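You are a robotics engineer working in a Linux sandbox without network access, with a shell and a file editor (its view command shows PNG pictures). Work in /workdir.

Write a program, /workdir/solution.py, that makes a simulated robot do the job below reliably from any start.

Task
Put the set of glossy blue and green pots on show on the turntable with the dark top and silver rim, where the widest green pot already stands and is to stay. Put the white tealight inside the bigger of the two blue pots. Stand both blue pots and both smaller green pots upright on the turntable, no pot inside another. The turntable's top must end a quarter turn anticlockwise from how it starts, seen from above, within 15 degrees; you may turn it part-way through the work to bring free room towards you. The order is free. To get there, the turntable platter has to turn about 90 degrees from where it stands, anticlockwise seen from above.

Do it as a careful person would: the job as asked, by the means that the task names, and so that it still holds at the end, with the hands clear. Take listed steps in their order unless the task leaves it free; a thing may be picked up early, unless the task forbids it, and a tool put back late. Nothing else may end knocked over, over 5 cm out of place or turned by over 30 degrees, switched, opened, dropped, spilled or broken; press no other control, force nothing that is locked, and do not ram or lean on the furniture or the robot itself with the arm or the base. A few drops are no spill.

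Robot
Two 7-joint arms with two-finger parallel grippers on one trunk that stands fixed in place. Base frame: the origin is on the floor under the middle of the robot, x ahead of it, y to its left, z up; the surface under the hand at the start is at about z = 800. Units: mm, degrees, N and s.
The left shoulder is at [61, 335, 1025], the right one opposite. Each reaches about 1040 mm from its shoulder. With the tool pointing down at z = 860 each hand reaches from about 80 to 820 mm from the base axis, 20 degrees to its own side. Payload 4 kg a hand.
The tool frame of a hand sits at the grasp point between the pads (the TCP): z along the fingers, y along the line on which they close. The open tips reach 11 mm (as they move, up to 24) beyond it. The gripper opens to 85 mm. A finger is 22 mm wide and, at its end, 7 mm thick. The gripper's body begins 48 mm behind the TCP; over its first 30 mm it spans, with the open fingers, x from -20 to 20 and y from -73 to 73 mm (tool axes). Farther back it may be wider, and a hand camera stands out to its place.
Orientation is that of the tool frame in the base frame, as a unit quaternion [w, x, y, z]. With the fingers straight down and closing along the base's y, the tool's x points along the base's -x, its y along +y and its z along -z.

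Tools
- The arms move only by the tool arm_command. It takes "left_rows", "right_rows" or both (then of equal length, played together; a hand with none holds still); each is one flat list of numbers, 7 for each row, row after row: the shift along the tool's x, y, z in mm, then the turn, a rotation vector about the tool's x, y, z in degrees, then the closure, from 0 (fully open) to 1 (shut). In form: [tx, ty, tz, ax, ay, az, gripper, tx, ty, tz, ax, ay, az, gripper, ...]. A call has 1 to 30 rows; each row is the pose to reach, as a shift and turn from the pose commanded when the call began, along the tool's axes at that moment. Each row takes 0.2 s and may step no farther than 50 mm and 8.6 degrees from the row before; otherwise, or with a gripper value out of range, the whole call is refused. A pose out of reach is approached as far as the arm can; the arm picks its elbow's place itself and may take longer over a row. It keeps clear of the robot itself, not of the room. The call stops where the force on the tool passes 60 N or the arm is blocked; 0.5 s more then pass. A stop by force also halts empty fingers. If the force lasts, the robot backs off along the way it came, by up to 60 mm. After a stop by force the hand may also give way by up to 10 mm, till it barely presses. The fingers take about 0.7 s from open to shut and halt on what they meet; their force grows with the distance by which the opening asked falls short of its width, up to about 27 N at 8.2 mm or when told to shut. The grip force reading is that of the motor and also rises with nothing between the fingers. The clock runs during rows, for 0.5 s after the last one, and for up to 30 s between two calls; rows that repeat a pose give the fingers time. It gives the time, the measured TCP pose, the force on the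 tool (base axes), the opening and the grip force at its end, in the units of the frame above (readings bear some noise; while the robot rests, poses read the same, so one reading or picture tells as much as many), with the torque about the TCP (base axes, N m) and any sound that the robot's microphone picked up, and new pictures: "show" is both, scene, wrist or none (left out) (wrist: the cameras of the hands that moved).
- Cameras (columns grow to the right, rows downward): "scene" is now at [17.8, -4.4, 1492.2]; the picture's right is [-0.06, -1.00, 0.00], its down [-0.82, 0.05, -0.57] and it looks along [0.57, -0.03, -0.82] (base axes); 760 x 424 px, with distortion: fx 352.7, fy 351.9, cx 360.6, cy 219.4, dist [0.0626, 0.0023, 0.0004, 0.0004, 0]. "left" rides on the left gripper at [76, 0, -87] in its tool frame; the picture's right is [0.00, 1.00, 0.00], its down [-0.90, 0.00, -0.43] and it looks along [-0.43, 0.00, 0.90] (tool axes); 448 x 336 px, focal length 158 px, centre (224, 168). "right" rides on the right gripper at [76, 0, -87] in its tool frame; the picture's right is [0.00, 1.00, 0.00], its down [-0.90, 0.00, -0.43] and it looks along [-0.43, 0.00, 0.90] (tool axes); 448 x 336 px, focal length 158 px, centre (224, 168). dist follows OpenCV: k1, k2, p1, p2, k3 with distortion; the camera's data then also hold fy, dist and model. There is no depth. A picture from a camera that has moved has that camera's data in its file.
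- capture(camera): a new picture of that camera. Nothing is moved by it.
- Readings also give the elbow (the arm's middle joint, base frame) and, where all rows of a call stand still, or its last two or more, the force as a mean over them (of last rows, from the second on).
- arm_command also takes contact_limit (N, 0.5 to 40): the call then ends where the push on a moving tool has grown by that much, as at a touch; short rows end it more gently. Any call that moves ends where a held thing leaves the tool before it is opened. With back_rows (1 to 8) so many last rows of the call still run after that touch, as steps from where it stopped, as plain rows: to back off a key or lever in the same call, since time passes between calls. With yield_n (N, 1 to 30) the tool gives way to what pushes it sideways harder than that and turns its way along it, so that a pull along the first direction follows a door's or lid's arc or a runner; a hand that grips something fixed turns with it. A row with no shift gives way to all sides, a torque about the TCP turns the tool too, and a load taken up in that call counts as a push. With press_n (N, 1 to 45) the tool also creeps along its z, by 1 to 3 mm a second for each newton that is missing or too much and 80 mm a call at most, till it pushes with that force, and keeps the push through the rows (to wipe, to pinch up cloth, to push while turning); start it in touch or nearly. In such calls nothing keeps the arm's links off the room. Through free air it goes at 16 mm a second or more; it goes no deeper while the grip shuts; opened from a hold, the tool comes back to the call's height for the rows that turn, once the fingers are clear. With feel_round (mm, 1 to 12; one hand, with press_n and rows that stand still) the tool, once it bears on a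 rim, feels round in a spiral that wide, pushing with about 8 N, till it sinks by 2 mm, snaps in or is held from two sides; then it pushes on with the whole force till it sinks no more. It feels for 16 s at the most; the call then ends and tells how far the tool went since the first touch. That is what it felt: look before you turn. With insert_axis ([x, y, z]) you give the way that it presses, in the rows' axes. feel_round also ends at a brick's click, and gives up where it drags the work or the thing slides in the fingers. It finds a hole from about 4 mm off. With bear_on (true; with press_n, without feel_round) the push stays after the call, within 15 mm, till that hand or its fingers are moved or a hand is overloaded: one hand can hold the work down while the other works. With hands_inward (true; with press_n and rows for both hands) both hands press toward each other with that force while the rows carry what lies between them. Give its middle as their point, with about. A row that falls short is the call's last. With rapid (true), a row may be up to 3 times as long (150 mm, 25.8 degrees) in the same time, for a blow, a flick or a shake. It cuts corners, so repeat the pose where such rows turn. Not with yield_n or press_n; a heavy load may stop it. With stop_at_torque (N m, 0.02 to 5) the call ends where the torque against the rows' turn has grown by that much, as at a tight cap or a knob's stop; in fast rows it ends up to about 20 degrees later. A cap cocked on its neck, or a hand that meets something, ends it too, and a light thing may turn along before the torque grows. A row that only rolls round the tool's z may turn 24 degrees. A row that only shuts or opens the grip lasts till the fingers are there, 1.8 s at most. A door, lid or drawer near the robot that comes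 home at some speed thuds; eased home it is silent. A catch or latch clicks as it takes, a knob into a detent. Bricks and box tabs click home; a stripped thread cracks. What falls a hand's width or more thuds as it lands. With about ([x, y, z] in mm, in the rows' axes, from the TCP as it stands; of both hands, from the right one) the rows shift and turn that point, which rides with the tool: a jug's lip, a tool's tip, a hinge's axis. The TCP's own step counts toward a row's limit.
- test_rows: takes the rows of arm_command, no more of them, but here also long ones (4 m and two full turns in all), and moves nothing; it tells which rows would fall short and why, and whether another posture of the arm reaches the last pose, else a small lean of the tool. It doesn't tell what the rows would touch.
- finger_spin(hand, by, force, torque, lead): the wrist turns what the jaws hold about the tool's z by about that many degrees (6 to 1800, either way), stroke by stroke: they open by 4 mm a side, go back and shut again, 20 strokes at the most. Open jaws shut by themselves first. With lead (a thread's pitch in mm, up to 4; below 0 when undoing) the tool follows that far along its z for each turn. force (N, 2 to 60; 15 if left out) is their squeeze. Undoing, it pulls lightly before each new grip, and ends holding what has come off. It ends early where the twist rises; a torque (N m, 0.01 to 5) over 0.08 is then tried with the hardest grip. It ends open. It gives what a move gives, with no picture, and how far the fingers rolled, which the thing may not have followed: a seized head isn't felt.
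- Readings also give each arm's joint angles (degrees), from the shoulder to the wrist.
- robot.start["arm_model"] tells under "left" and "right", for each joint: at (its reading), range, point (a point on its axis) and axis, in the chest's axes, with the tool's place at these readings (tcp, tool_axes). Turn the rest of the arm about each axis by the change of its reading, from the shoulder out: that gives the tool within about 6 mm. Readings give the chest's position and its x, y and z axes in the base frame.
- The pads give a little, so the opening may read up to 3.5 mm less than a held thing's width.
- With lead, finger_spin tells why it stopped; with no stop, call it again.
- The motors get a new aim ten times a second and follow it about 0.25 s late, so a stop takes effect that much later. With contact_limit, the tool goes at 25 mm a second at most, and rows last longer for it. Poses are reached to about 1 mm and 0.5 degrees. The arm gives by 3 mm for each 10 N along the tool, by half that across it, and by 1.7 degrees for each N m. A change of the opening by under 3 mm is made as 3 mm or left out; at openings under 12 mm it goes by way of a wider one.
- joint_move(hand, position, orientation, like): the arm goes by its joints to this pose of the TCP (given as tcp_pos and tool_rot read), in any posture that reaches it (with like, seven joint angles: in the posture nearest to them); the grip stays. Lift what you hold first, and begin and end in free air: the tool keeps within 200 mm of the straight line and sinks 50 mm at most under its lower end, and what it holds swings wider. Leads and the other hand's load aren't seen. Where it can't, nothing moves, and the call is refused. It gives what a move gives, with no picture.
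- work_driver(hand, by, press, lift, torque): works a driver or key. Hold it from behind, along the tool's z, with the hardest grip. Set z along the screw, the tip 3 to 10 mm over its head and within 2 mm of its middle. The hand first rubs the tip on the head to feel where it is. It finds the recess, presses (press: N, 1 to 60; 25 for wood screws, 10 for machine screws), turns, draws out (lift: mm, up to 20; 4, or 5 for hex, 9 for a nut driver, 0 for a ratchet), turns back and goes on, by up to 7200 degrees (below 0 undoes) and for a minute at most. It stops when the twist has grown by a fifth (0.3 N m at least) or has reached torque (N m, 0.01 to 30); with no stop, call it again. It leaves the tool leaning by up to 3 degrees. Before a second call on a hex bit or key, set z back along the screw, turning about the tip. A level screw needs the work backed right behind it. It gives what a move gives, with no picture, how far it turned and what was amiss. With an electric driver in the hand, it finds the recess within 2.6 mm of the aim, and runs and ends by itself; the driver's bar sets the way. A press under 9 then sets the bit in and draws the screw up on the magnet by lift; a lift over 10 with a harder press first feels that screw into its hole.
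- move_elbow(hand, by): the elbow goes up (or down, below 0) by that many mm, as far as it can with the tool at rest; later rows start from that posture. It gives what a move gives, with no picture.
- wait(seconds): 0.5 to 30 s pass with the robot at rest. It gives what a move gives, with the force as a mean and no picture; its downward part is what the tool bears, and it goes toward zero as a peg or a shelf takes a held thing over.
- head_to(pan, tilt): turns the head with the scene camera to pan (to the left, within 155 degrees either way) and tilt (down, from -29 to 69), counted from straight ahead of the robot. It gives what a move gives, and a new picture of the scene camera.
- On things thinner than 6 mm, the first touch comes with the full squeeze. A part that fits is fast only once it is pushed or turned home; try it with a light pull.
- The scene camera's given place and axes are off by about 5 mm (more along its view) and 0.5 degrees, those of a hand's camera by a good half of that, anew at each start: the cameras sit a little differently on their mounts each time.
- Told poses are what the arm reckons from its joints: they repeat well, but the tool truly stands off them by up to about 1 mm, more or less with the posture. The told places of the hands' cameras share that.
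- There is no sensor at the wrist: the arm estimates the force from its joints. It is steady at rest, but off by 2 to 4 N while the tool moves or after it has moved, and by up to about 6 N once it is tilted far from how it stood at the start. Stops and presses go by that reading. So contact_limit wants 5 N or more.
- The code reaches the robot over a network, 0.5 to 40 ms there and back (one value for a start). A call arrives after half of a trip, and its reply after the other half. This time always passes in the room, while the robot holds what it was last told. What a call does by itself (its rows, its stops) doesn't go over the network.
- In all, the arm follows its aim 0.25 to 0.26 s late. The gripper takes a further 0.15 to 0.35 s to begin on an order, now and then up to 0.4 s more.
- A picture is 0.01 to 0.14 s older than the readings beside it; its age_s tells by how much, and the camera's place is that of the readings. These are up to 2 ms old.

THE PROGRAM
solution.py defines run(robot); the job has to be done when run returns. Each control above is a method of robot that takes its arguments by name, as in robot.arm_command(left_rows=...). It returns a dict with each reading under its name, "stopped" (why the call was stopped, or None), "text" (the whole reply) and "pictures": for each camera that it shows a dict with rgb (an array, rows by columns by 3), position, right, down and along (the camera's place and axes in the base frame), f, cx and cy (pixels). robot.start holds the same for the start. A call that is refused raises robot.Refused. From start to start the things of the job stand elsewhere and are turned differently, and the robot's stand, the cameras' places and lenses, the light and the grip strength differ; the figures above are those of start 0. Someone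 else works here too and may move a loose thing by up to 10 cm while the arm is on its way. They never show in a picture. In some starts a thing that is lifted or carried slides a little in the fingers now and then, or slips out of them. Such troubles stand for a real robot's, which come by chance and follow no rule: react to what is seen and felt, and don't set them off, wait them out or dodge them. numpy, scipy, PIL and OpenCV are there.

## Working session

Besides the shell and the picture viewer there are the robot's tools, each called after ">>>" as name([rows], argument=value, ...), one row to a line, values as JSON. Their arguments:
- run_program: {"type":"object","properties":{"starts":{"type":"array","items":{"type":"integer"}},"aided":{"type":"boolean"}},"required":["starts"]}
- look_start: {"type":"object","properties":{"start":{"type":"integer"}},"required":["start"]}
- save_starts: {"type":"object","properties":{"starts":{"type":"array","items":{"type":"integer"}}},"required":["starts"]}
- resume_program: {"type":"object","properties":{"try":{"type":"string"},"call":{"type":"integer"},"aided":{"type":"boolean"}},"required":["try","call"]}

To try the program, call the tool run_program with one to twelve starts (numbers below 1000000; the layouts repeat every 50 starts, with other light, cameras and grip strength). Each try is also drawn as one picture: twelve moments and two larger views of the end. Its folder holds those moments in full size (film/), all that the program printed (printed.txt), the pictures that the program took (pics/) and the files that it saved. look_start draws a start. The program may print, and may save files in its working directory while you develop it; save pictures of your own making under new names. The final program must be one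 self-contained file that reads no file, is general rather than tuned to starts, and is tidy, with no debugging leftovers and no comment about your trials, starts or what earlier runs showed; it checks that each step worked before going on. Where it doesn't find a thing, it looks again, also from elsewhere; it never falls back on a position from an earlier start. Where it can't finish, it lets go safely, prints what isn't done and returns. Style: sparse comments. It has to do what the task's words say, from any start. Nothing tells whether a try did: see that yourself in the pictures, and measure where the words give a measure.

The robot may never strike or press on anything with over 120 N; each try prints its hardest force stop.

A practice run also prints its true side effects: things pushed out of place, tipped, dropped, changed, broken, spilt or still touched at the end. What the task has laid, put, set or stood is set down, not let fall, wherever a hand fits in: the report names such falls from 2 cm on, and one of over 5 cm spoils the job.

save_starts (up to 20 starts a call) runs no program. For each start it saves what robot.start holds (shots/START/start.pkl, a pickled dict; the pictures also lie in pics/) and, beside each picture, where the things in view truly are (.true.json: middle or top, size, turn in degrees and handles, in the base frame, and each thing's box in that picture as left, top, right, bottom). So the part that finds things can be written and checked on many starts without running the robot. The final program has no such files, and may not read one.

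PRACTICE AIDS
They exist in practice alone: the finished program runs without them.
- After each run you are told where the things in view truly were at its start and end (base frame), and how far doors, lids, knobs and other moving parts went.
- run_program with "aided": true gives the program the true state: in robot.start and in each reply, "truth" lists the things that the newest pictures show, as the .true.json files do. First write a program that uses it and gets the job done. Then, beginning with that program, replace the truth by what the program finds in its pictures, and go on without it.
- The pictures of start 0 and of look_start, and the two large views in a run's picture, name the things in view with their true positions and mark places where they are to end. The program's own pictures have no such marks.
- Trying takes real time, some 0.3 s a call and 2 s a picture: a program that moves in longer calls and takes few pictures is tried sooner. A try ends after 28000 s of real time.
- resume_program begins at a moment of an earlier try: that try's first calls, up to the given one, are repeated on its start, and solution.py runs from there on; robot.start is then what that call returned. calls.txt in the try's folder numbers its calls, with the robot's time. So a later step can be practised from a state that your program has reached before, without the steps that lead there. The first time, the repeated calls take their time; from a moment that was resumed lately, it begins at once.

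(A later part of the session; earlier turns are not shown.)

```bash
cd /workdir; ls; ls src runs; cat src/a_base.py
```

```text
bblue.pkl
cp.sh
dump.py
e1.py
e2.py
e3.py
e4.py
e5.py
kin0.py
lib0.py
off.py
pics
runs
shapefit.pkl
sheet.py
shots
solution.py
src
start0
t1.py
t10.py
t11.py
t2.py
t3.py
t4.py
t5.py
t6.py
t7.py
t8.py
t9.py
v
vis0.py
runs:
002_start1
004_start0
005_start0
006_start11
007_start11
008_start11
009_start11
010_start11

src:
a_base.py
b_vision.py
"""Puts the tealight into the big blue pot, stands the four pots on the turntable
and turns the turntable a quarter turn anticlockwise.

Units are mm and degrees. A pose is (x, y, z, heading, lean, roll): the fingers
lean from straight down towards the heading, with the hand camera on that side.
"""
import itertools
from collections import namedtuple

import cv2
import numpy as np
from scipy import ndimage
from scipy.optimize import least_squares
from scipy.spatial.transform import Rotation

TABLE = 800.0
DECK = TABLE + 125.0
DECK_RADIUS = 150.0
DECK_THICKNESS = 12.0
QUARTER = 90.0
UP = np.array([0.0, 0.0, 1.0])

Kind = namedtuple("Kind", "colour radius waist mouth height")
TEALIGHT, BIG, WIDE = "tealight", "big blue pot", "wide green pot"
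KINDS = {
    TEALIGHT: Kind("white", 19.0, 13.0, 19.0, 17.0),
    BIG: Kind("blue", 37.5, 26.0, 32.0, 54.0),
    "small blue pot": Kind("blue", 27.0, 19.0, 18.5, 42.0),
    "middle green pot": Kind("green", 31.0, 19.0, 24.5, 41.0),
    "small green pot": Kind("green", 25.0, 14.5, 16.5, 36.0),
    WIDE: Kind("green", 48.5, 30.0, 42.0, 54.0),
}
POTS = [name for name in KINDS if name not in (TEALIGHT, WIDE)]

# The big pot's mouth is oval and off its middle: Fourier series of its shape.
BIG_BELLY = (36.5, -0.6, 1.4, -1.2, -0.2)
BIG_RIM = (31.7, 4.2, 3.1, -1.3, -2.4, 0.1, -1.9)
BIG_RIM_HEIGHT = (51.3, -1.4, 1.0, 0.0, -0.6, 0.1, 0.4)
MOUTH_MIDDLE = np.array([5.0, 3.5])
MOUTH_AXIS = 120.0


class Setback(Exception):
    """A step did not work out."""


# ---------------------------------------------------------------- geometry

def unit(v):
    return v / np.linalg.norm(v, axis=-1, keepdims=True)


def wrap(angle):
    return (angle + 180.0) % 360.0 - 180.0


def bearing(v):
    return np.degrees(np.arctan2(v[..., 1], v[..., 0]))


def towards(angle):
    a = np.radians(angle)
    return np.stack([np.cos(a), np.sin(a)], -1)


def turned(points, angle):
    c, s = towards(angle)
    out = np.array(points, float)
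    out[..., :2] = out[..., :2] @ np.array([[c, s], [-s, c]])
    return out


def at_height(xy, z):
    xy = np.asarray(xy, float)[..., :2]
    return np.concatenate([xy, np.zeros_like(xy[..., :1]) + np.asarray(z)[..., None]], -1)


def pose(position, heading, lean=0.0, roll=0.0):
    return np.array([*position, heading, lean, roll], float)


def axes(poses):
    a, t, r = np.moveaxis(np.radians(poses[..., 3:]), -1, 0)
    x = np.stack([np.cos(t) * np.cos(a), np.cos(t) * np.sin(a), np.sin(t)], -1)
    y = np.stack([np.sin(a), -np.cos(a), np.zeros_like(a)], -1)
    z = np.stack([np.sin(t) * np.cos(a), np.sin(t) * np.sin(a), -np.cos(t)], -1)
    c, s = np.cos(r)[..., None], np.sin(r)[..., None]
    return np.stack([c * x + s * y, c * y - s * x, z], -1)


def shifted(start, by):
    return start + np.r_[by, np.zeros(6 - len(by))]


def backed(start, distance):
    return shifted(start, -distance * axes(start)[:, 2])


def raised(start, z):
    return shifted(start, (z - start[2]) * UP)


def fourier(terms, angles):
    a = np.radians(angles)
    return terms[0] + sum(terms[2 * k - 1] * np.cos(k * a) + terms[2 * k] * np.sin(k * a)
                          for k in range(1, len(terms) // 2 + 1))


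def pot_surface(name):
    """Rings of points from a pot's foot to its rim, in the pot's own frame."""
    kind, angles = KINDS[name], np.arange(0, 360, 7.5)
    belly, rim, top = kind.radius, kind.mouth, kind.height - 3.5
    if name == BIG:
        belly, rim, top = (fourier(t, angles) for t in (BIG_BELLY, BIG_RIM, BIG_RIM_HEIGHT))
    rings = [(belly * np.sqrt(1 - (t / 1.2) ** 2), kind.waist * (1 - t)) for t in np.linspace(1, 0, 7)]
    rings += [(belly + (rim - belly) * t ** 2.5, kind.waist + (top - kind.waist) * t)
              for t in np.linspace(0.2, 1, 5)]
    return np.array([at_height(towards(angles) * np.reshape(r, (-1, 1)), z) for r, z in rings])


def tip_reach(opening):
    """How far the fingertips stand out beyond the TCP."""
    return np.interp(opening, (0, 20, 38, 50, 60, 72, 85), (24, 23.5, 22, 20.3, 18.3, 15.3, 11))


def hand_parts(opening):
    """Convex pieces of the hand as (x from, x to, outline in y and z), fingers and palm first."""
    w, tip = opening / 2, tip_reach(opening)
    finger = np.array([(w, tip), (w + 8, tip), (w + 14, tip - 38), (w, tip - 38)])
    knuckle = np.array([(w - 2, tip - 38), (w + 31, tip - 41), (66 + w / 6, -88), (13, -66)])

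    def block(half, front, back):
        return np.array([(-half, front), (half, front), (half, back), (-half, back)])

    return [(-11, 11, finger), (-11, 11, finger * (-1, 1)),
            (-18, 18, knuckle), (-18, 18, knuckle * (-1, 1)),
            (-14, 14, block(28, -47, -90)),
            (-38, 38, block(38, -96, -200)), (-45, 45, block(45, -200, -330)),
            (-58, -25, block(23, -78, -120)),
            (58, 96, block(23, -78, -110)), (38, 83, block(48, -133, -162))]


def hand_points(opening):
    points = []
    for low, high, outline in hand_parts(opening):
        step = 14 if outline[0, 1] > -70 else 32
        for a, b in zip(outline, np.roll(outline, 1, 0)):
            edge = np.linspace(a, b, int(np.linalg.norm(b - a) / step) + 1, endpoint=False)
            points += [(x, y, z) for y, z in edge for x in np.linspace(low, high, int((high - low) / 32) + 2)]
    return np.array(points)


class Chain:
    """Kinematics of one arm, for many postures at once. Joint angles are in radians."""

    def __init__(self, start, side):
        model = start["arm_model"][side]
        chest, origin = np.array(start["chest axes"], float), np.array(start["chest position"], float)
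        self.zero = np.radians(model["at"])
        self.low, self.high = np.radians(model["range"]).T
        self.pivots = np.array(model["point"]) @ chest + origin
        self.hinges = unit(np.array(model["axis"]) @ chest)
        self.tcp = np.array(model["tcp"]) @ chest + origin
        self.tool = (np.array(model["tool_axes"]) @ chest).T
        self.shoulder = self.pivots[1]

    def forward(self, q):
        rot, shift = np.tile(np.eye(3), (len(q), 1, 1)), np.zeros((len(q), 3))
        pivots, hinges = [], []
        for j in range(7):
            pivots.append(rot @ self.pivots[j] + shift)
            hinges.append(rot @ self.hinges[j])
            k, d = np.cross(np.eye(3), self.hinges[j]), (q[:, j] - self.zero[j])[:, None, None]
            rot = rot @ (np.eye(3) + np.sin(d) * k + (1 - np.cos(d)) * (k @ k))
            shift = pivots[-1] - rot @ self.pivots[j]
        return rot @ self.tcp + shift, rot @ self.tool, np.stack(pivots, 1), np.stack(hinges, 1)

    def follow(self, q, poses):
        """One least-motion step towards the poses; also the miss and the pivots before it."""
        tcp, tool, pivots, hinges = self.forward(q)
        jac = np.concatenate([np.cross(hinges, tcp[:, None] - pivots) / 300, hinges], 2)
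        twist = Rotation.from_matrix(axes(poses) @ tool.transpose(0, 2, 1)).as_rotvec()
        miss = np.concatenate([(poses[:, :3] - tcp) / 300, twist], 1)
        step = (jac @ np.linalg.solve(jac.transpose(0, 2, 1) @ jac + 5e-4 * np.eye(6), miss[..., None]))[..., 0]
        step *= np.minimum(1, 0.4 / (np.abs(step).max(1, keepdims=True) + 1e-9))
        return np.clip(q + step, self.low, self.high), 300 * np.linalg.norm(miss, axis=1), pivots

    def posture(self, poses, swivel, wrist_sign):
        """Joint angles for the poses, the elbow swung by swivel from its highest place."""
        upper, fore, hand = np.linalg.norm(np.diff([*self.pivots[1::2], self.tcp], axis=0), axis=1)
        tool = axes(poses)
        wrist = poses[:, :3] - hand * tool[..., 2]
        span = np.linalg.norm(wrist - self.shoulder, axis=1, keepdims=True)
        line = (wrist - self.shoulder) / span
        up = unit(UP - line * line[:, 2:])
        cos = np.clip((upper ** 2 + span ** 2 - fore ** 2) / (2 * upper * span), -1, 1)
        out = towards(swivel)[:, :1] * up + towards(swivel)[:, 1:] * np.cross(line, up)
        elbow = self.shoulder + upper * (cos * line + np.sqrt(1 - cos ** 2) * out)
        links = [UP, unit(elbow - self.shoulder), unit(wrist - elbow), tool[..., 2]]

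        def twist(j, column, wanted):
            _, now, _, hinges = self.forward(q)
            a, u = hinges[:, j], now[..., column]
            return np.arctan2((np.cross(u, wanted) * a).sum(1),
                              (u * wanted).sum(1) - (u * a).sum(1) * (wanted * a).sum(1))

        q = np.zeros((len(poses), 7))
        for k, sign in enumerate((1, 1, wrist_sign)):
            q[:, 2 * k + 1] = sign * np.pi / 2
            q[:, 2 * k] = twist(2 * k, 2, links[k + 1])
            q[:, 2 * k + 1] = sign * np.arccos(np.clip((links[k] * links[k + 1]).sum(1), -1, 1))
        q[:, 6] = twist(6, 0, tool[..., 0])
        back = np.abs(q[:, 2]) > np.radians(100)
        q[back, 0:3:2] -= np.pi * np.sign(q[back, 0:3:2])
        q[back, 1] *= -1
        for _ in range(5):
            q, miss, _ = self.follow(q, poses)
        return q, miss

    def margin(self, q):
        """Degrees left to the nearest joint limit; a nearly straight elbow counts as one."""
        room = np.degrees(np.minimum(q - self.low, self.high - q)).min(1)
        return np.minimum(room, np.degrees(q[:, 3]) - 15)

    def spine(self, q):
        """Points along the links, from the arm's foot to the TCP."""
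        tcp, _, pivots, _ = self.forward(np.atleast_2d(q))
        knots = [self.shoulder - 280 * UP, *pivots[0, 1::2], tcp[0]]
        return np.concatenate([np.linspace(a, b, 9) for a, b in zip(knots, knots[1:])])
```

```bash
cd /workdir; cat src/b_vision.py
```

```text
# ------------------------------------------------------------------ vision

# Edges of the open hand's left half in its own camera (tool frame), table on their left.
HAND_EDGES = np.array([
    [(11.0, -48.3, 9.0), (11.0, -44.0, 9.0)],
    [(8.0, -42.6, 9.5), (-9.0, -42.6, 10.5)],
    [(-11.0, -42.6, 8.0), (-11.0, -42.6, -23.0)],
    [(9.5, -15.0, -48.5), (9.5, -9.5, -48.5)],
    [(12.0, -73.0, -68.0), (12.0, -73.0, -44.0)],
])
CAMERA_PLACE = np.array([76.1, 0.0, -86.0])
CAMERA_AXES = np.array([(0.0, 1.0, 0.0), (-0.9028, 0.0, -0.4301), (-0.4301, 0.0, 0.9028)]).T


class View:
    """A picture with its camera. Colours are scaled so that the table is about (1, 1, 1)."""

    def __init__(self, picture, position, camera_axes):
        rgb = picture["rgb"].astype(np.float32)
        value = rgb.max(2)
        pale = (value - rgb.min(2) < 0.25 * value) & (value >= np.percentile(value, 75))
        self.rgb = rgb / np.maximum(np.median(rgb[pale], 0) if pale.any() else 190, 110).astype(np.float32)
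        self.grey = self.rgb.mean(2)
        self.position, self.axes = np.array(position, float), camera_axes
        self.focal = np.array([picture["f"], picture.get("fy", picture["f"])])
        self.centre = np.array([picture["cx"], picture["cy"]]) - 0.5
        self.dist = np.array(picture.get("dist", np.zeros(5)), float)
        self.clear = np.ones(value.shape, np.float32)
        r, g, b = np.moveaxis(self.rgb, 2, 0)
        self.tint = {
            "green": np.clip(np.minimum(g - b, 6 * (g - r) + 0.8 * (g - b)) / (g + 0.12) / 0.55, 0, 1),
            "blue": np.clip(np.minimum(b - np.maximum(r, g), b + r - 2 * g) / (b + 0.12) / 0.27, 0, 1),
        }

    def project(self, points):
        local = (points - self.position) @ self.axes
        xy = local[..., :2] / np.maximum(local[..., 2:], 1e-3)
        r2 = np.minimum((xy ** 2).sum(-1, keepdims=True), 9)
        return self.centre + self.focal * xy * (1 + r2 * (self.dist[0] + r2 * self.dist[1]))

    def rays(self, pixels):
        seen = (np.asarray(pixels, float) - self.centre) / self.focal
        xy = seen
        for _ in range(6):
            r2 = (xy ** 2).sum(-1, keepdims=True)
            xy = seen / (1 + r2 * (self.dist[0] + r2 * self.dist[1]))
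        return unit(at_height(xy, 1.0) @ self.axes.T)

    def ground(self, pixels, z):
        rays = self.rays(pixels)
        return self.position + rays * (z - self.position[2]) / np.minimum(rays[..., 2:], -1e-3)

    def pixel_size(self, point):
        return (point - self.position) @ self.axes[:, 2] / self.focal[0]

    def hide_balls(self, centres, radii):
        rows, cols = self.clear.shape
        rays = self.rays(np.stack(np.meshgrid(np.arange(1.5, cols, 4), np.arange(1.5, rows, 4)), -1))
        offsets = centres - self.position
        reach = np.sqrt(np.maximum((offsets ** 2).sum(1) - np.square(radii), 1))
        free = (rays @ offsets.T < reach).all(2).astype(np.float32)
        self.clear *= cv2.resize(free, (cols, rows), interpolation=cv2.INTER_NEAREST)

    def hide_hull(self, points):
        hull = cv2.convexHull(np.clip(self.project(points), -5000, 5000).round().astype(np.int32))
        cv2.fillConvexPoly(self.clear, hull, 0)
        cv2.polylines(self.clear, [hull], True, 0, 2)


def sample(image, pixels):
    return ndimage.map_coordinates(image, np.moveaxis(pixels[..., ::-1], -1, 0), order=1)


def find_edges(view, image, pixels, normals, span):
    """Where image falls most steeply along each normal: offset in pixels, fall, whether in sight."""
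    steps = np.arange(-span - 1.25, span + 1.3, 0.25)
    track = pixels[:, None] + steps[:, None] * normals[:, None]
    profile = ndimage.uniform_filter1d(sample(image, track), 3, axis=1)
    falls = (profile[:, :-10] - profile[:, 10:]) * (sample(view.clear, track)[:, 10:] > 0.99)
    offsets = steps[5:-5]
    best = np.argmax(falls * np.exp(-0.4 * (offsets / span) ** 2), 1)
    fall = falls[np.arange(len(best)), best]
    near = np.abs(offsets - offsets[best, None]) < 2.1
    weight = np.maximum(falls - 0.6 * fall[:, None], 0) * near + 1e-9
    return (weight * offsets).sum(1) / weight.sum(1), fall, sample(view.clear, pixels + 1.5 * normals) > 0.99


def mount_from(error):
    return CAMERA_PLACE + error[:3], Rotation.from_rotvec(error[3:], degrees=True).as_matrix() @ CAMERA_AXES


def calibrate(pictures):
    """How a hand camera sits on its mount, from the outline of the open hand in its pictures."""
    ends = np.concatenate([HAND_EDGES, HAND_EDGES[:, ::-1] * (1, -1, 1)])
    points = np.linspace(ends[:, 0], ends[:, 1], 6, axis=1)
    views = [View(picture, CAMERA_PLACE, CAMERA_AXES) for picture in pictures]
    lens = views[0]
    way = unit(np.diff(lens.project(ends), axis=1))
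    normals = np.broadcast_to(way[..., ::-1] * (1, -1), (len(ends), 6, 2)).reshape(-1, 2)
    points = points.reshape(-1, 3)
    spread = np.array([2.5] * 3 + [0.3] * 3)

    def outline(error):
        lens.position, lens.axes = mount_from(error)
        return lens.project(points)

    error = np.zeros(6)
    for span, nearest in ((8, -25), (5, -99), (3, -99), (2, -99)):
        pixels = outline(error)
        found = np.array([find_edges(v, -np.minimum(v.grey, 1), pixels, normals, span)[:2] for v in views])
        wanted = (pixels * normals).sum(1) + found[:, 0]
        weight = np.clip(found[:, 1] / 0.25 - 0.3, 0, 1) * (points[:, 2] > nearest)
        error = least_squares(
            lambda e: np.r_[(((outline(e) * normals).sum(1) - wanted) * weight).ravel(), 0.7 * e / spread],
            error, loss="soft_l1", f_scale=0.6).x
    return mount_from(error)


Fit = namedtuple("Fit", "place yaw quality")
COMPASS = towards(np.arange(0, 360, 7.5))


def fit_pot(views, name, place, yaw=0.0, free_yaw=False, slack=14.0):
    """Fits a pot's outline, and the big pot's rim, to the views, starting near place."""
    surface = pot_surface(name)
    body, rim = surface.reshape(-1, 3), surface[-1] - 1.6 * unit(surface[-1] * (1, 1, 0))
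    with_rim = name == BIG and yaw is not None
    if name == BIG and yaw is None:
        body = at_height(COMPASS * np.linalg.norm(surface[..., :2], axis=2).mean(1)[:, None, None],
                         surface[..., 2].mean(1)[:, None]).reshape(-1, 3)
    state = np.array([place[0], place[1], yaw or 0.0, 0.0])
    probes = np.diag([1.0, 1.0, 2.0, 0.0])[:3]
    stiffness = np.diag([0.02, 0.02, 0.02 if free_yaw else 1e6, 6.0])

    def pixels(view, points, s):
        return view.project(turned(points, s[2]) + (s[0], s[1], place[2]))

    for reach in (slack, 0.6 * slack, 5.0, 3.5, 3.0, 3.0):
        rows, misses, weights, hits = [], [], [], []
        for view in views:
            size = view.pixel_size(at_height(state, place[2] + KINDS[name].waist))
            if size < 0.1:
                continue
            outer = body[np.argmax(pixels(view, body, state) @ COMPASS.T, 0)]
            parts = [(outer, COMPASS, view.tint[KINDS[name].colour], 0.3, 1.0)]
            if with_rim:
                loop = pixels(view, rim, state)
                normals = unit(np.roll(loop, 1, 0) - np.roll(loop, -1, 0))[:, ::-1] * (1, -1)
                normals *= np.sign(((loop - loop.mean(0)) * normals).sum())
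                parts.append((rim, normals, -np.minimum(view.rgb[..., 0], 0.3), 0.05, 0.0))
            for points, normals, image, least, swell in parts:
                now = pixels(view, points, state)
                offset, fall, seen = find_edges(view, image, now + swell * state[3] * normals, normals,
                                                max(reach / size, 2.5))
                slopes = [((pixels(view, points, state + p) - now) * normals).sum(1) / p.sum() for p in probes]
                rows.append(np.column_stack(slopes + [np.full(len(now), swell)]))
                misses.append(offset)
                weights.append((seen & (fall > least)) / (1 + (offset * size / (0.4 * reach)) ** 2))
                closeness = np.exp(-0.5 * (offset / (0.7 + 1.2 / size)) ** 2)
                hits.append(((fall > least) * closeness)[seen])
        if not rows or sum(map(len, hits)) < 12:
            return Fit(np.array(place, float), yaw, 0.0)
        rows, misses, weights = np.concatenate(rows), np.concatenate(misses), np.concatenate(weights)
        pull = rows.T @ (weights * misses) - stiffness[:, 3] * state[3]
        state += np.linalg.solve(rows.T @ (rows * weights[:, None]) + stiffness, pull)
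    quality = np.concatenate(hits).mean() * np.exp(-0.5 * (max(abs(state[3]) * size - 2.5, 0) / 1.5) ** 2)
    return Fit(at_height(state, place[2]), None if yaw is None else wrap(state[2]), quality)


def fit_big_pot(views, place):
    """Place and yaw of the big blue pot, its yaw not known beforehand."""
    rough = fit_pot(views, BIG, place, None).place
    return max((fit_pot(views, BIG, rough, yaw, True, 7.0) for yaw in range(0, 360, 24)), key=lambda f: f.quality)


def pot_blobs(view, colour, z):
    """Place and radius of each round patch of that colour, taken to lie at height z."""
    patch = cv2.morphologyEx((view.tint[colour] > 0.6).astype(np.uint8), cv2.MORPH_CLOSE, np.ones((3, 3)))
    blobs = []
    for contour in cv2.findContours(patch, cv2.RETR_EXTERNAL, cv2.CHAIN_APPROX_NONE)[0]:
        hull = cv2.convexHull(contour)[:, 0].astype(float)
        if len(hull) < 6 or cv2.contourArea(contour) < 25:
            continue
        rays = view.rays(hull + 0.5 * unit(hull - hull.mean(0) + 1e-6))
        middle = unit(rays.mean(0))
        side = unit(np.cross(middle, view.axes[:, 0]))
        across = np.array([side, np.cross(middle, side)])
        flat = (1000 * rays @ across.T / (rays @ middle)[:, None]).astype(np.float32)
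        (u, v), outer = cv2.minEnclosingCircle(flat)
        radius = np.sqrt(cv2.contourArea(flat) / np.pi)
        ray = unit(middle + np.array([u, v]) @ across / 1000)
        if ray[2] > -0.25 or radius < 0.78 * outer:
            continue
        distance = (z - view.position[2]) / ray[2]
        if (sample(view.clear, hull + 2 * unit(hull - hull.mean(0) + 1e-6)) > 0.99).mean() > 0.85:
            blobs.append((view.position + distance * ray, radius * distance / 1000))
    return blobs


def find_pots(views, names, on_bench):
    """Places of the named pots on the table, told apart by colour and size."""
    places = {}
    for colour in ("blue", "green"):
        wanted = [name for name in names if KINDS[name].colour == colour]
        groups = []
        for view in views:
            for place, radius in pot_blobs(view, colour, TABLE + 23):
                if 17 < radius < 46 and on_bench(place):
                    group = next((g for g in groups if np.linalg.norm(g[0][:2] - place[:2]) < 30), None)
                    if group is None:
                        groups.append(group := [])
                    group.append(np.r_[place[:2], radius])
        options = [[(0.0, None)] for _ in wanted]
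        for name, option in zip(wanted, options):
            for k, group in enumerate(groups):
                misfit = abs(np.median(group, 0)[2] / apparent_radius(name) - 1)
                if misfit < 0.16:
                    option.append((1 + 0.1 * min(len(group), 3) - 4 * misfit, k))
        choices = [c for c in itertools.product(*options)
                   if len({k for _, k in c} - {None}) == sum(k is not None for _, k in c)]
        for name, (_, k) in zip(wanted, max(choices, key=lambda c: sum(s for s, _ in c))):
            if k is not None:
                places[name] = at_height(np.median(groups[k], 0), TABLE)
    return places


def apparent_radius(name):
    kind = KINDS[name]
    return 0.72 * kind.radius + 0.2 * kind.height


def tealight_map(view, low, high, step, floor=TABLE):
    """For a grid of places: how much the view looks like the round top of a tealight there."""
    kind = KINDS[TEALIGHT]
    pad = int(34 / step)
    xs, ys = (np.arange(-pad, int((b - a) / step) + pad + 1) * step + a for a, b in zip(low, high))
    pixels = view.project(at_height(np.stack(np.meshgrid(xs, ys, indexing="ij"), -1), floor + kind.height))
    pixels = np.clip(pixels, -9, 2000).astype(np.float32)

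    def flatten(image):
        return cv2.remap(image, pixels[..., 0], pixels[..., 1], cv2.INTER_LINEAR)

    offsets = np.stack(np.mgrid[-pad:pad + 1, -pad:pad + 1], -1) * step
    distance, angle = np.linalg.norm(offsets, axis=2), np.radians(bearing(offsets))

    def mean(image, kernel, norm=None):
        return cv2.filter2D(image, -1, (kernel / (kernel if norm is None else norm).sum()).astype(np.float32))

    grey, clear = flatten(view.grey), flatten(view.clear)
    spread = view.rgb.max(2) - view.rgb.min(2)
    pale = flatten(((spread < 0.2 * view.grey) & (view.grey > 0.3)).astype(np.float32))
    smooth = cv2.GaussianBlur(grey, (0, 0), 0.8)
    gx, gy = (g / step / np.maximum(smooth, 0.3) for g in np.gradient(smooth))
    scale = gx ** 2 + gy ** 2 + 0.006 ** 2
    ring = np.exp(-0.5 * ((distance - kind.radius) / max(1.3, 0.75 * step)) ** 2)
    roundness = (mean(clear * (gx ** 2 - gy ** 2) / scale, ring * np.cos(2 * angle), ring)
                 + mean(clear * 2 * gx * gy / scale, ring * np.sin(2 * angle), ring))
    top, around = 1.0 * (distance < kind.radius - 4), 1.0 * (np.abs(distance - kind.radius - 7) < 4)
    brightness = mean(grey, top) / np.maximum(mean(grey * clear, around) / (mean(clear, around) + 1e-3), 0.05)
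    score = (roundness * np.clip(5 * mean(pale, top) - 4, 0, 1) * np.clip(2.5 * mean(pale, around) - 0.5, 0, 1)
             * np.clip((brightness - 0.8) / 0.15, 0, 1))
    return score[pad:-pad, pad:-pad], (mean(clear, ring) > 0.8)[pad:-pad, pad:-pad]


def find_tealights(views, low, high):
    """Likely places of the tealight, best first, with their scores."""
    maps = [tealight_map(view, low, high, 2.0) for view in views]
    total = sum(ndimage.maximum_filter(score * seen, 9) for score, seen in maps)
    total = ndimage.uniform_filter(total / (0.7 + sum(seen for _, seen in maps)), 7)
    found = []
    for _ in range(4):
        i, j = np.unravel_index(np.argmax(total), total.shape)
        found.append((at_height(np.array(low) + 2.0 * np.array([i, j]), TABLE), total[i, j]))
        total[max(i - 18, 0):i + 19, max(j - 18, 0):j + 19] = 0
    return found


def fit_tealight(view, place, slack):
    score, seen = tealight_map(view, place[:2] - slack, place[:2] + slack, 1.0, place[2])
    score = score * seen
    best = np.unravel_index(np.argmax(score), score.shape)
    return Fit(place + (best[0] - slack, best[1] - slack, 0), None, score[best])


def holds_tealight(view, place):
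    """Whether a pale disc lies on the dark floor of the big pot; None if the floor is out of sight."""
    grid = np.stack(np.meshgrid(*[np.arange(-16, 17, 2.0)] * 2), -1).reshape(-1, 2)
    points = at_height(place[:2] + grid[np.linalg.norm(grid, axis=1) < 16], place[2] + 21)
    pixels = view.project(points)
    through = np.linalg.norm(view.ground(pixels, place[2] + 51)[:, :2] - place[:2], axis=1) < 23
    pixels = pixels[through & (sample(view.clear, pixels) > 0.99)]
    if len(pixels) < 40:
        return None
    red, blue = sample(view.rgb[..., 0], pixels), sample(view.rgb[..., 2], pixels)
    return ((red > 0.1) & (red > 0.6 * blue)).mean() > 0.5


def find_deck(view):
    """Middle of the turntable: a dark disc whose near edge stands out against the table."""
    grid = np.stack(np.meshgrid(np.arange(500, 1200, 5.0), np.arange(-450, 451, 5.0)), -1).reshape(-1, 1, 2)
    arc = towards(np.arange(95, 266, 10.0))
    dark = np.minimum(view.rgb[..., 2], 0.7)
    inside, outside = (sample(dark, view.project(at_height(grid + r * arc, z))) for r, z in
                       ((DECK_RADIUS - 7, DECK), (DECK_RADIUS + 7, DECK - DECK_THICKNESS)))
    score = (outside - inside).mean(1)
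    return grid[np.argmax(score), 0], score.max()


def fit_deck(views, middle):
    """Fits the platter's upper and lower edge to the views, starting near middle."""
    ring = towards(np.arange(0, 360, 4.0))
    for slack, step in ((16, 2.0), (2.5, 0.5)):
        grid = middle + np.stack(np.meshgrid(*[np.arange(-slack, slack + 0.1, step)] * 2), -1).reshape(-1, 1, 2)
        total, count = 0, 0
        for view, z in itertools.product(views, (DECK, DECK - DECK_THICKNESS)):
            facing = ring @ unit(view.position[:2] - middle)
            out = ring[facing > (-0.3 if z == DECK else 0.35)]
            a, b = (view.project(at_height(grid + (DECK_RADIUS + d) * out, z)) for d in (-2.5, 2.5))
            seen = (sample(view.clear, a) > 0.99).all(0) & (sample(view.clear, b) > 0.99).all(0)
            change = np.abs(sample(view.grey, a) - sample(view.grey, b))[:, seen]
            total, count = total + (change / (change + 0.15)).sum(1), count + seen.sum()
        if count < 20:
            return middle, 0.0
        middle = grid[np.argmax(total), 0]
    return middle, total.max() / count


def find_on_deck(views, name, middle, near=None, within=125.0):
    """Searches the turntable's top for a pot."""
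    kind = KINDS[name]
    centre = middle if near is None else near[:2]
    grid = centre + np.stack(np.meshgrid(*[np.arange(-within, within + 1, 5.0)] * 2), -1).reshape(-1, 2)
    grid = grid[np.linalg.norm(grid - middle, axis=1) < DECK_RADIUS - 0.4 * kind.radius]
    body, score = pot_surface(name).reshape(-1, 3), np.zeros(len(grid))
    if not len(grid):
        return Fit(at_height(centre, DECK), None, 0.0)
    for view in views:
        outer = body[np.argmax(view.project(body + at_height(centre, DECK)) @ COMPASS.T, 0)]
        pixels = view.project(outer + at_height(grid, DECK)[:, None])
        gap = COMPASS * (1 + 3.5 / max(view.pixel_size(at_height(centre, DECK)), 0.3))
        tint = view.tint[kind.colour]
        score += (np.maximum(sample(tint, pixels - gap) - sample(tint, pixels + gap), 0)
                  * sample(view.clear, pixels)).mean(1)
    return fit_pot(views, name, at_height(grid[np.argmax(score)], DECK), None, slack=8.0)


class Clutter:
    """Distance to the other things on the table: what no view shows to be empty above bare table."""
    STEP = 12.0
    LOW = np.array([100.0, -840.0, TABLE + 12])
    SHAPE = (78, 141, 28)

    def __init__(self, views, front, back, known):
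        cells = self.LOW + self.STEP * np.moveaxis(np.indices(self.SHAPE), 0, -1)
        empty, filled = np.zeros(self.SHAPE, bool), np.zeros(self.SHAPE, int)
        for view in views:
            spread = view.rgb.max(2) - view.rgb.min(2)
            bare = cv2.erode(((spread < 0.17 * view.grey) & (view.grey > 0.42)).astype(np.uint8), np.ones((2, 2)))
            pixels = view.project(cells)
            drop = (view.position[2] - TABLE) / np.maximum(view.position[2] - cells[..., 2], 1)
            foot = view.position[0] + (cells[..., 0] - view.position[0]) * drop
            seen = sample(view.clear, pixels) > 0.99
            is_bare = sample(bare.astype(np.float32), pixels) > 0.5
            empty |= seen & is_bare
            filled += seen & ~is_bare & (foot > front) & (foot < back)
        solid = (filled >= 2) & ~empty
        for x, y, radius, _, top in known:
            solid &= (np.hypot(cells[..., 0] - x, cells[..., 1] - y) > radius + 25) | (cells[..., 2] > top + 60)
        labels, _ = ndimage.label(solid, np.ones((3, 3, 3)))
        self.solid = np.isin(labels, labels[..., :2][solid[..., :2]])
        self.field = np.minimum(ndimage.distance_transform_edt(~self.solid) * self.STEP - 5, 200)

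    def distance(self, points):
        index = np.moveaxis((points - self.LOW) / self.STEP, -1, 0)
        above = np.maximum(index[2] - self.SHAPE[2] + 1, 0) * self.STEP
        return ndimage.map_coordinates(self.field, index, order=1, mode="nearest") + above
```

```bash
cd /workdir; cat off.py dump.py sheet.py t11.py lib0.py cp.sh
```

```text
import pickle,json
exec(open('/workdir/src/a_base.py').read()); exec(open('/workdir/src/b_vision.py').read())
from dump import truth
from sheet import sheet
np.set_printoptions(linewidth=200,suppress=True,precision=2)
NM={'tea':TEALIGHT,'bblue':BIG,'sblue':'small blue pot','green':'middle green pot','slant':'small green pot','wide':WIDE}
def q2R(q): return Rotation.from_quat([q[1],q[2],q[3],q[0]]).as_matrix()
def mkview(pic,p=None,R=None,mount=None,w=85.):
    if p is None: return View(pic,pic['position'],np.array([pic['right'],pic['down'],pic['along']]).T)
    v=View(pic,p+R@mount[0],R@mount[1])
    for lo,hi,o in hand_parts(w)[:5]:
        v.hide_hull(p+np.array([(x,y,z) for x in(lo,hi) for y,z in o])@R.T)
    return v
def errof(m): return np.r_[m[0]-CAMERA_PLACE,Rotation.from_matrix(m[1]@CAMERA_AXES.T).as_rotvec(degrees=True)]
import json,pickle,glob,sys,numpy as np
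def truth(s):
    T={}
    for c in ['scene','left','right']:
        for t in json.load(open(f'shots/{s}/pics/000_{c}.true.json'))['things']:
            n=t['name']
            if n=='small round pot': n='green' if t['size'][0]>60 else 'sblue'
            n={'large round pot':'bblue','slant-mouthed pot':'slant','wide round pot':'wide','turntable platter':'tt','tealight':'tea'}.get(n,n)
            T[n]=t
    return T
if __name__=='__main__':
  for s in range(30):
    d=pickle.load(open(f'shots/{s}/start.pkl','rb'))
    T=truth(s)
    print(s,' '.join(f"{n}:{[int(v) for v in T[n]['centre'][:2]]}" for n in ['tt','wide','tea','bblue','sblue','green','slant'] if n in T), T['tt']['centre'][2], {tuple(T[n]['size']) for n in ['tea','bblue','sblue','green','slant'] if n in T}=={(38,38,17),(74,78,54),(62,63,41),(56,54,42),(50,50,36)},int(d['pictures']['scene']['f']))
import pickle,cv2,numpy as np,sys
def sheet(ims,cols,out,scale=1,labels=None):
    h=max(i.shape[0] for i in ims); w=max(i.shape[1] for i in ims)
    L=[]
    for k,i in enumerate(ims):
        c=np.zeros((h,w,3),np.uint8); c[:i.shape[0],:i.shape[1]]=i
        if scale!=1: c=cv2.resize(c,None,fx=scale,fy=scale,interpolation=cv2.INTER_CUBIC)
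        if labels: cv2.putText(c,str(labels[k]),(3,14),0,0.5,(255,0,0),1)
        L.append(c)
    while len(L)%cols: L.append(np.zeros_like(L[0]))
    cv2.imwrite(out,np.vstack([np.hstack(L[i:i+cols]) for i in range(0,len(L),cols)])[...,::-1])
if __name__=='__main__':
    S=pickle.load(open(sys.argv[1]+'/shots.pkl','rb'))
    idx=eval(sys.argv[2]); 
    sheet([S[i]['rgb'] for i in idx],int(sys.argv[3]),'v/s.png',float(sys.argv[4]) if len(sys.argv)>4 else 1,[f"{i} {S[i]['tag']}" for i in idx])
exec(open('off.py').read())
P=[pickle.load(open(f'shots/{s}/start.pkl','rb'))['pictures'][h] for s in range(30) for h in('left','right')]
for it in range(4):
    E=[];Rs=[]
    for pic in P:
        m=calibrate([pic]); E.append(errof(m))
    E=np.array(E); mean=np.median(E,0)*0+E.mean(0); print('mean',mean,'std',E.std(0))
    ends=np.concatenate([HAND_EDGES,HAND_EDGES[:,::-1]*(1,-1,1)]); pts=np.linspace(ends[:,0],ends[:,1],6,axis=1)
    for pic,e in zip(P,E):
        v=View(pic,*mount_from(e)); way=unit(np.diff(v.project(ends),axis=1)); n=np.broadcast_to(way[...,::-1]*(1,-1),(10,6,2)).reshape(-1,2)
        px=v.project(pts.reshape(-1,3)); o,f,_=find_edges(v,-np.minimum(v.grey,1),px,n,3.5)
        v.position,v.axes=mount_from(e-mean); o2=o+((px-v.project(pts.reshape(-1,3)))*n).sum(1)
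        Rs.append(np.where(f>.2,o2,np.nan).reshape(10,6))
    Rs=np.array(Rs); Rs=np.concatenate([Rs[:,:5],Rs[:,5:,::-1]]); M=np.nanmedian(Rs,0)
    print(M[:,[0,2,5]].ravel(),np.nanmedian(np.abs(Rs-M),axis=(0,2)),np.isnan(Rs).mean(axis=(0,2)))
    v.position,v.axes=mount_from(np.zeros(6))
    for k in range(5):
        a=np.polyval(np.polyfit(range(6),M[k],1),[0,5]); nn=n.reshape(10,6,2)[k,0]
        for j in(0,1): HAND_EDGES[k,j]+=v.axes[:,:2]@nn*a[j]*v.pixel_size(HAND_EDGES[k,j])
print(repr(HAND_EDGES.round(1)).replace('\n','').replace('  ',''))
for run,idx,ba in(('007_start11',range(3,25,4),'-3.3,-0.8,1.6,0,-.1,-.2'),('005_start0',range(0,18,3),'-3.7,-1,0.1,-.2,-.45,-.1')):
    S=pickle.load(open(f'runs/{run}/shots.pkl','rb')); print('BA',ba,errof(calibrate([S[i] for i in idx])))
    for i in idx[:3]: print(errof(calibrate([S[i]])))
import numpy as np, pickle, cv2
from scipy.spatial.transform import Rotation as Rot

def quat2R(q): return Rot.from_quat([q[1],q[2],q[3],q[0]]).as_matrix()
def R2quat(R):
    x,y,z,w=Rot.from_matrix(R).as_quat(); return [float(w),float(x),float(y),float(z)]
def frame(az,tilt):
    """camera side (tool x) points along az and up; fingers lean towards az"""
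    a,t=np.radians(az),np.radians(tilt)
    u=np.array([np.cos(a),np.sin(a),0]); k=np.array([0,0,1.])
    z=np.sin(t)*u-np.cos(t)*k; x=np.cos(t)*u+np.sin(t)*k
    return np.column_stack([x,np.cross(z,x),z])
class Bot:
    def __init__(s,robot):
        s.r=robot; s.last=robot.start; s.grip={'left':0.,'right':0.}; s.shots=[]; s.aim={h:s.pose(h) for h in s.grip}
    def pose(s,h): return np.array(s.last[h+'_tcp_pos'],float),quat2R(s.last[h+'_tool_rot'])
    def path(s,h,poses,grip=None,**kw):
        if grip is not None: s.grip[h]=grip
        for i in range(0,len(poses),30):
            p0,R0=s.aim[h]; rows=[]
            for p,R in poses[i:i+30]:
                rows+=list(R0.T@(p-p0))+list(Rot.from_matrix(R0.T@R).as_rotvec(degrees=True))+[s.grip[h]]
            s.last=s.r.arm_command(**{h+'_rows':[float(v) for v in rows]},**kw)
            s.aim[h]=(p,R); q,Q=s.pose(h)
            if s.last['stopped'] or np.linalg.norm(q-p)>4 or Rot.from_matrix(Q.T@R).magnitude()>.04: s.aim[h]=(q,Q)
            if s.last['stopped']: print('STOP',s.last['stopped']); break
        return s.last
    def move(s,h,p,R=None,grip=None,step=40,turn=7.5,**kw):
        p0,R0=s.aim[h]; p=np.array(p,float); R=R0 if R is None else R
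        rv=Rot.from_matrix(R0.T@R).as_rotvec()
        n=int(max(1,np.ceil(np.linalg.norm(p-p0)/step),np.ceil(np.degrees(np.linalg.norm(rv))/turn)))
        s.path(h,[(p0+(p-p0)*k/n,R0@Rot.from_rotvec(rv*k/n).as_matrix()) for k in range(1,n+1)],grip,**kw)
        q,Q=s.pose(h)
        print(h,'at',q.round(1),'err',(q-p).round(1),round(np.degrees(Rot.from_matrix(Q.T@R).magnitude()),1),'J',np.round(s.last[h+'_joint angles']).astype(int),'F',s.last[h+'_force'],'w',s.last[h+'_gripper_width'],'t',s.last['time_s'])
        return s.last
    def jmove(s,h,p,R,like=None):
        kw={} if like is None else {'like':[float(v) for v in like]}
        s.last=s.r.joint_move(hand=h,position=[float(v) for v in p],orientation=R2quat(R),**kw)
        q,Q=s.pose(h); s.aim[h]=(np.array(p,float),R)
        print(h,'J-at',q.round(1),'err',(q-p).round(1),round(np.degrees(Rot.from_matrix(Q.T@R).magnitude()),1),'J',np.round(s.last[h+'_joint angles']).astype(int),'t',s.last['time_s'],s.last['stopped'])
    def setgrip(s,h,g):
        s.grip[h]=g
        s.last=s.r.arm_command(**{h+'_rows':[0,0,0,0,0,0,g]})
        print(h,'grip',g,s.last[h+'_gripper_width'],s.last[h+'_grasp_force'],s.last[h+'_force'])
    def snap(s,cam,tag=''):
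        r=s.r.capture(camera=cam)
        d=dict(r['pictures'][cam]); d['tag']=tag; d['cam']=cam; d['truth']=r.get('truth')
        for h in ('left','right'): d[h+'_pose']=s.pose(h); d[h+'_w']=s.last[h+'_gripper_width']
        s.shots.append(d); return r
    def save(s): pickle.dump(s.shots,open('shots.pkl','wb'))
def things(rep):
    T={}
    tr=rep['truth']
    for t in (tr['things'] if isinstance(tr,dict) else tr):
        n=t['name']
        if n=='small round pot': n='green' if t['size'][0]>60 else 'sblue'
        n={'large round pot':'bblue','slant-mouthed pot':'slant','wide round pot':'wide','turntable platter':'tt','tealight':'tea'}.get(n,n)
        T[n]=t
    return T
sed -e 's/ J \[[^]]*\]//' -e 's/right at//' -e 's/err \[[^]]*\]//' -e 's/\.0\b//g' -e 's/STOP.*/STOP/' -e 's/ t [0-9.]*$//' $1 | awk '/^    /{printf " | %s",$0;next}{printf "\n%s",$0}' | tr -s ' '
```

```bash
cd /workdir; nproc; free -g | head -2; sed -i 's/\[(12.0, -73.0, -68.0), (12.0, -73.0, -44.0)\]/[(12.0, -73.0, -55.0), (12.0, -73.0, -42.0)]/' src/b_vision.py
sed -i 's/a=np.polyval(np.polyfit(range(6),M\[k\],1),\[0,5\]);/ok=np.isfinite(M[k]); a=np.polyval(np.polyfit(np.arange(6)[ok],M[k][ok],1),[0,5]);/' t11.py; time python3 t11.py 2>&1 | tail -40
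```

```text
2
               total        used        free      shared  buff/cache   available
Mem:               3           0           3           0           0           3
mean [-0.56  0.38 -1.31 -0.07  0.58  0.06] std [1.95 1.57 3.35 0.34 0.68 0.49]
[-0.22 -0.28 -0.53  1.23  0.92 -0.16 -0.4  -0.4  -0.72  1.98  2.    2.08 -1.29 -0.04  1.58] [0.2  0.56 0.44 0.22 0.4 ] [0.08 0.06 0.1  0.53 0.19]
mean [-0.1   0.3  -0.46 -0.03  0.13  0.02] std [1.78 1.79 3.28 0.15 0.26 0.58]
[-0.02  0.23  0.24 -0.17  0.18 -0.44 -0.12  0.1  -0.24  0.99  0.97  0.98 -0.26 -0.21 -0.05] [0.14 0.49 0.42 0.13 0.52] [0.1  0.06 0.11 0.5  0.19]
mean [-0.12  0.36 -0.32 -0.05  0.11  0.05] std [1.78 1.94 3.28 0.14 0.33 0.66]
[-0.02  0.24  0.25 -0.24  0.21 -0.27 -0.2   0.06 -0.16  0.66  0.65  0.64 -0.08 -0.04  0.06] [0.16 0.52 0.43 0.12 0.49] [0.1  0.07 0.11 0.49 0.21]
mean [-0.05  0.36 -0.09 -0.05  0.05  0.06] std [1.78 1.95 3.22 0.15 0.31 0.65]
[-0.09  0.18  0.16 -0.18  0.23 -0.29 -0.13  0.05 -0.26  0.1   0.15  0.11  0.29  0.16  0.02] [0.17 0.53 0.44 0.11 0.5 ] [0.1  0.07 0.11 0.48 0.21]
array([[[ 10.9, -48.3, 8.9],[ 10.5, -44. , 8.8]], [[8.2, -41.6, 9.6],[ -9. , -42.6,10.5]], [[-10.9, -42.8, 8. ],[-10.9, -43. , -22.9]], [[ 10.8, -15. , -47.9],[ 10.9,-9.5, -47.9]], [[ 11.7, -72.6, -55.2],[ 12.5, -73.5, -41.8]]])
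BA -3.3,-0.8,1.6,0,-.1,-.2 [-3.07 -0.48  1.38 -0.04  0.06  0.04]
[-3.13 -0.3   1.36  0.02  0.12  0.1 ]
[-2.7  -0.56  1.37  0.08 -0.02 -0.17]
[-3.   -0.47  1.5  -0.03 -0.03  0.04]
BA -3.7,-1,0.1,-.2,-.45,-.1 [-3.17 -0.55  0.67 -0.11 -0.56 -0.04]
[-3.46 -0.08  0.28 -0.04 -0.17  0.11]
[-3.15 -0.38  0.67 -0.02 -0.56 -0.  ]
[-3.25 -0.54  0.5  -0.09 -0.44 -0.05]
real	0m10.595s
user	0m10.572s
sys	0m0.222s
```

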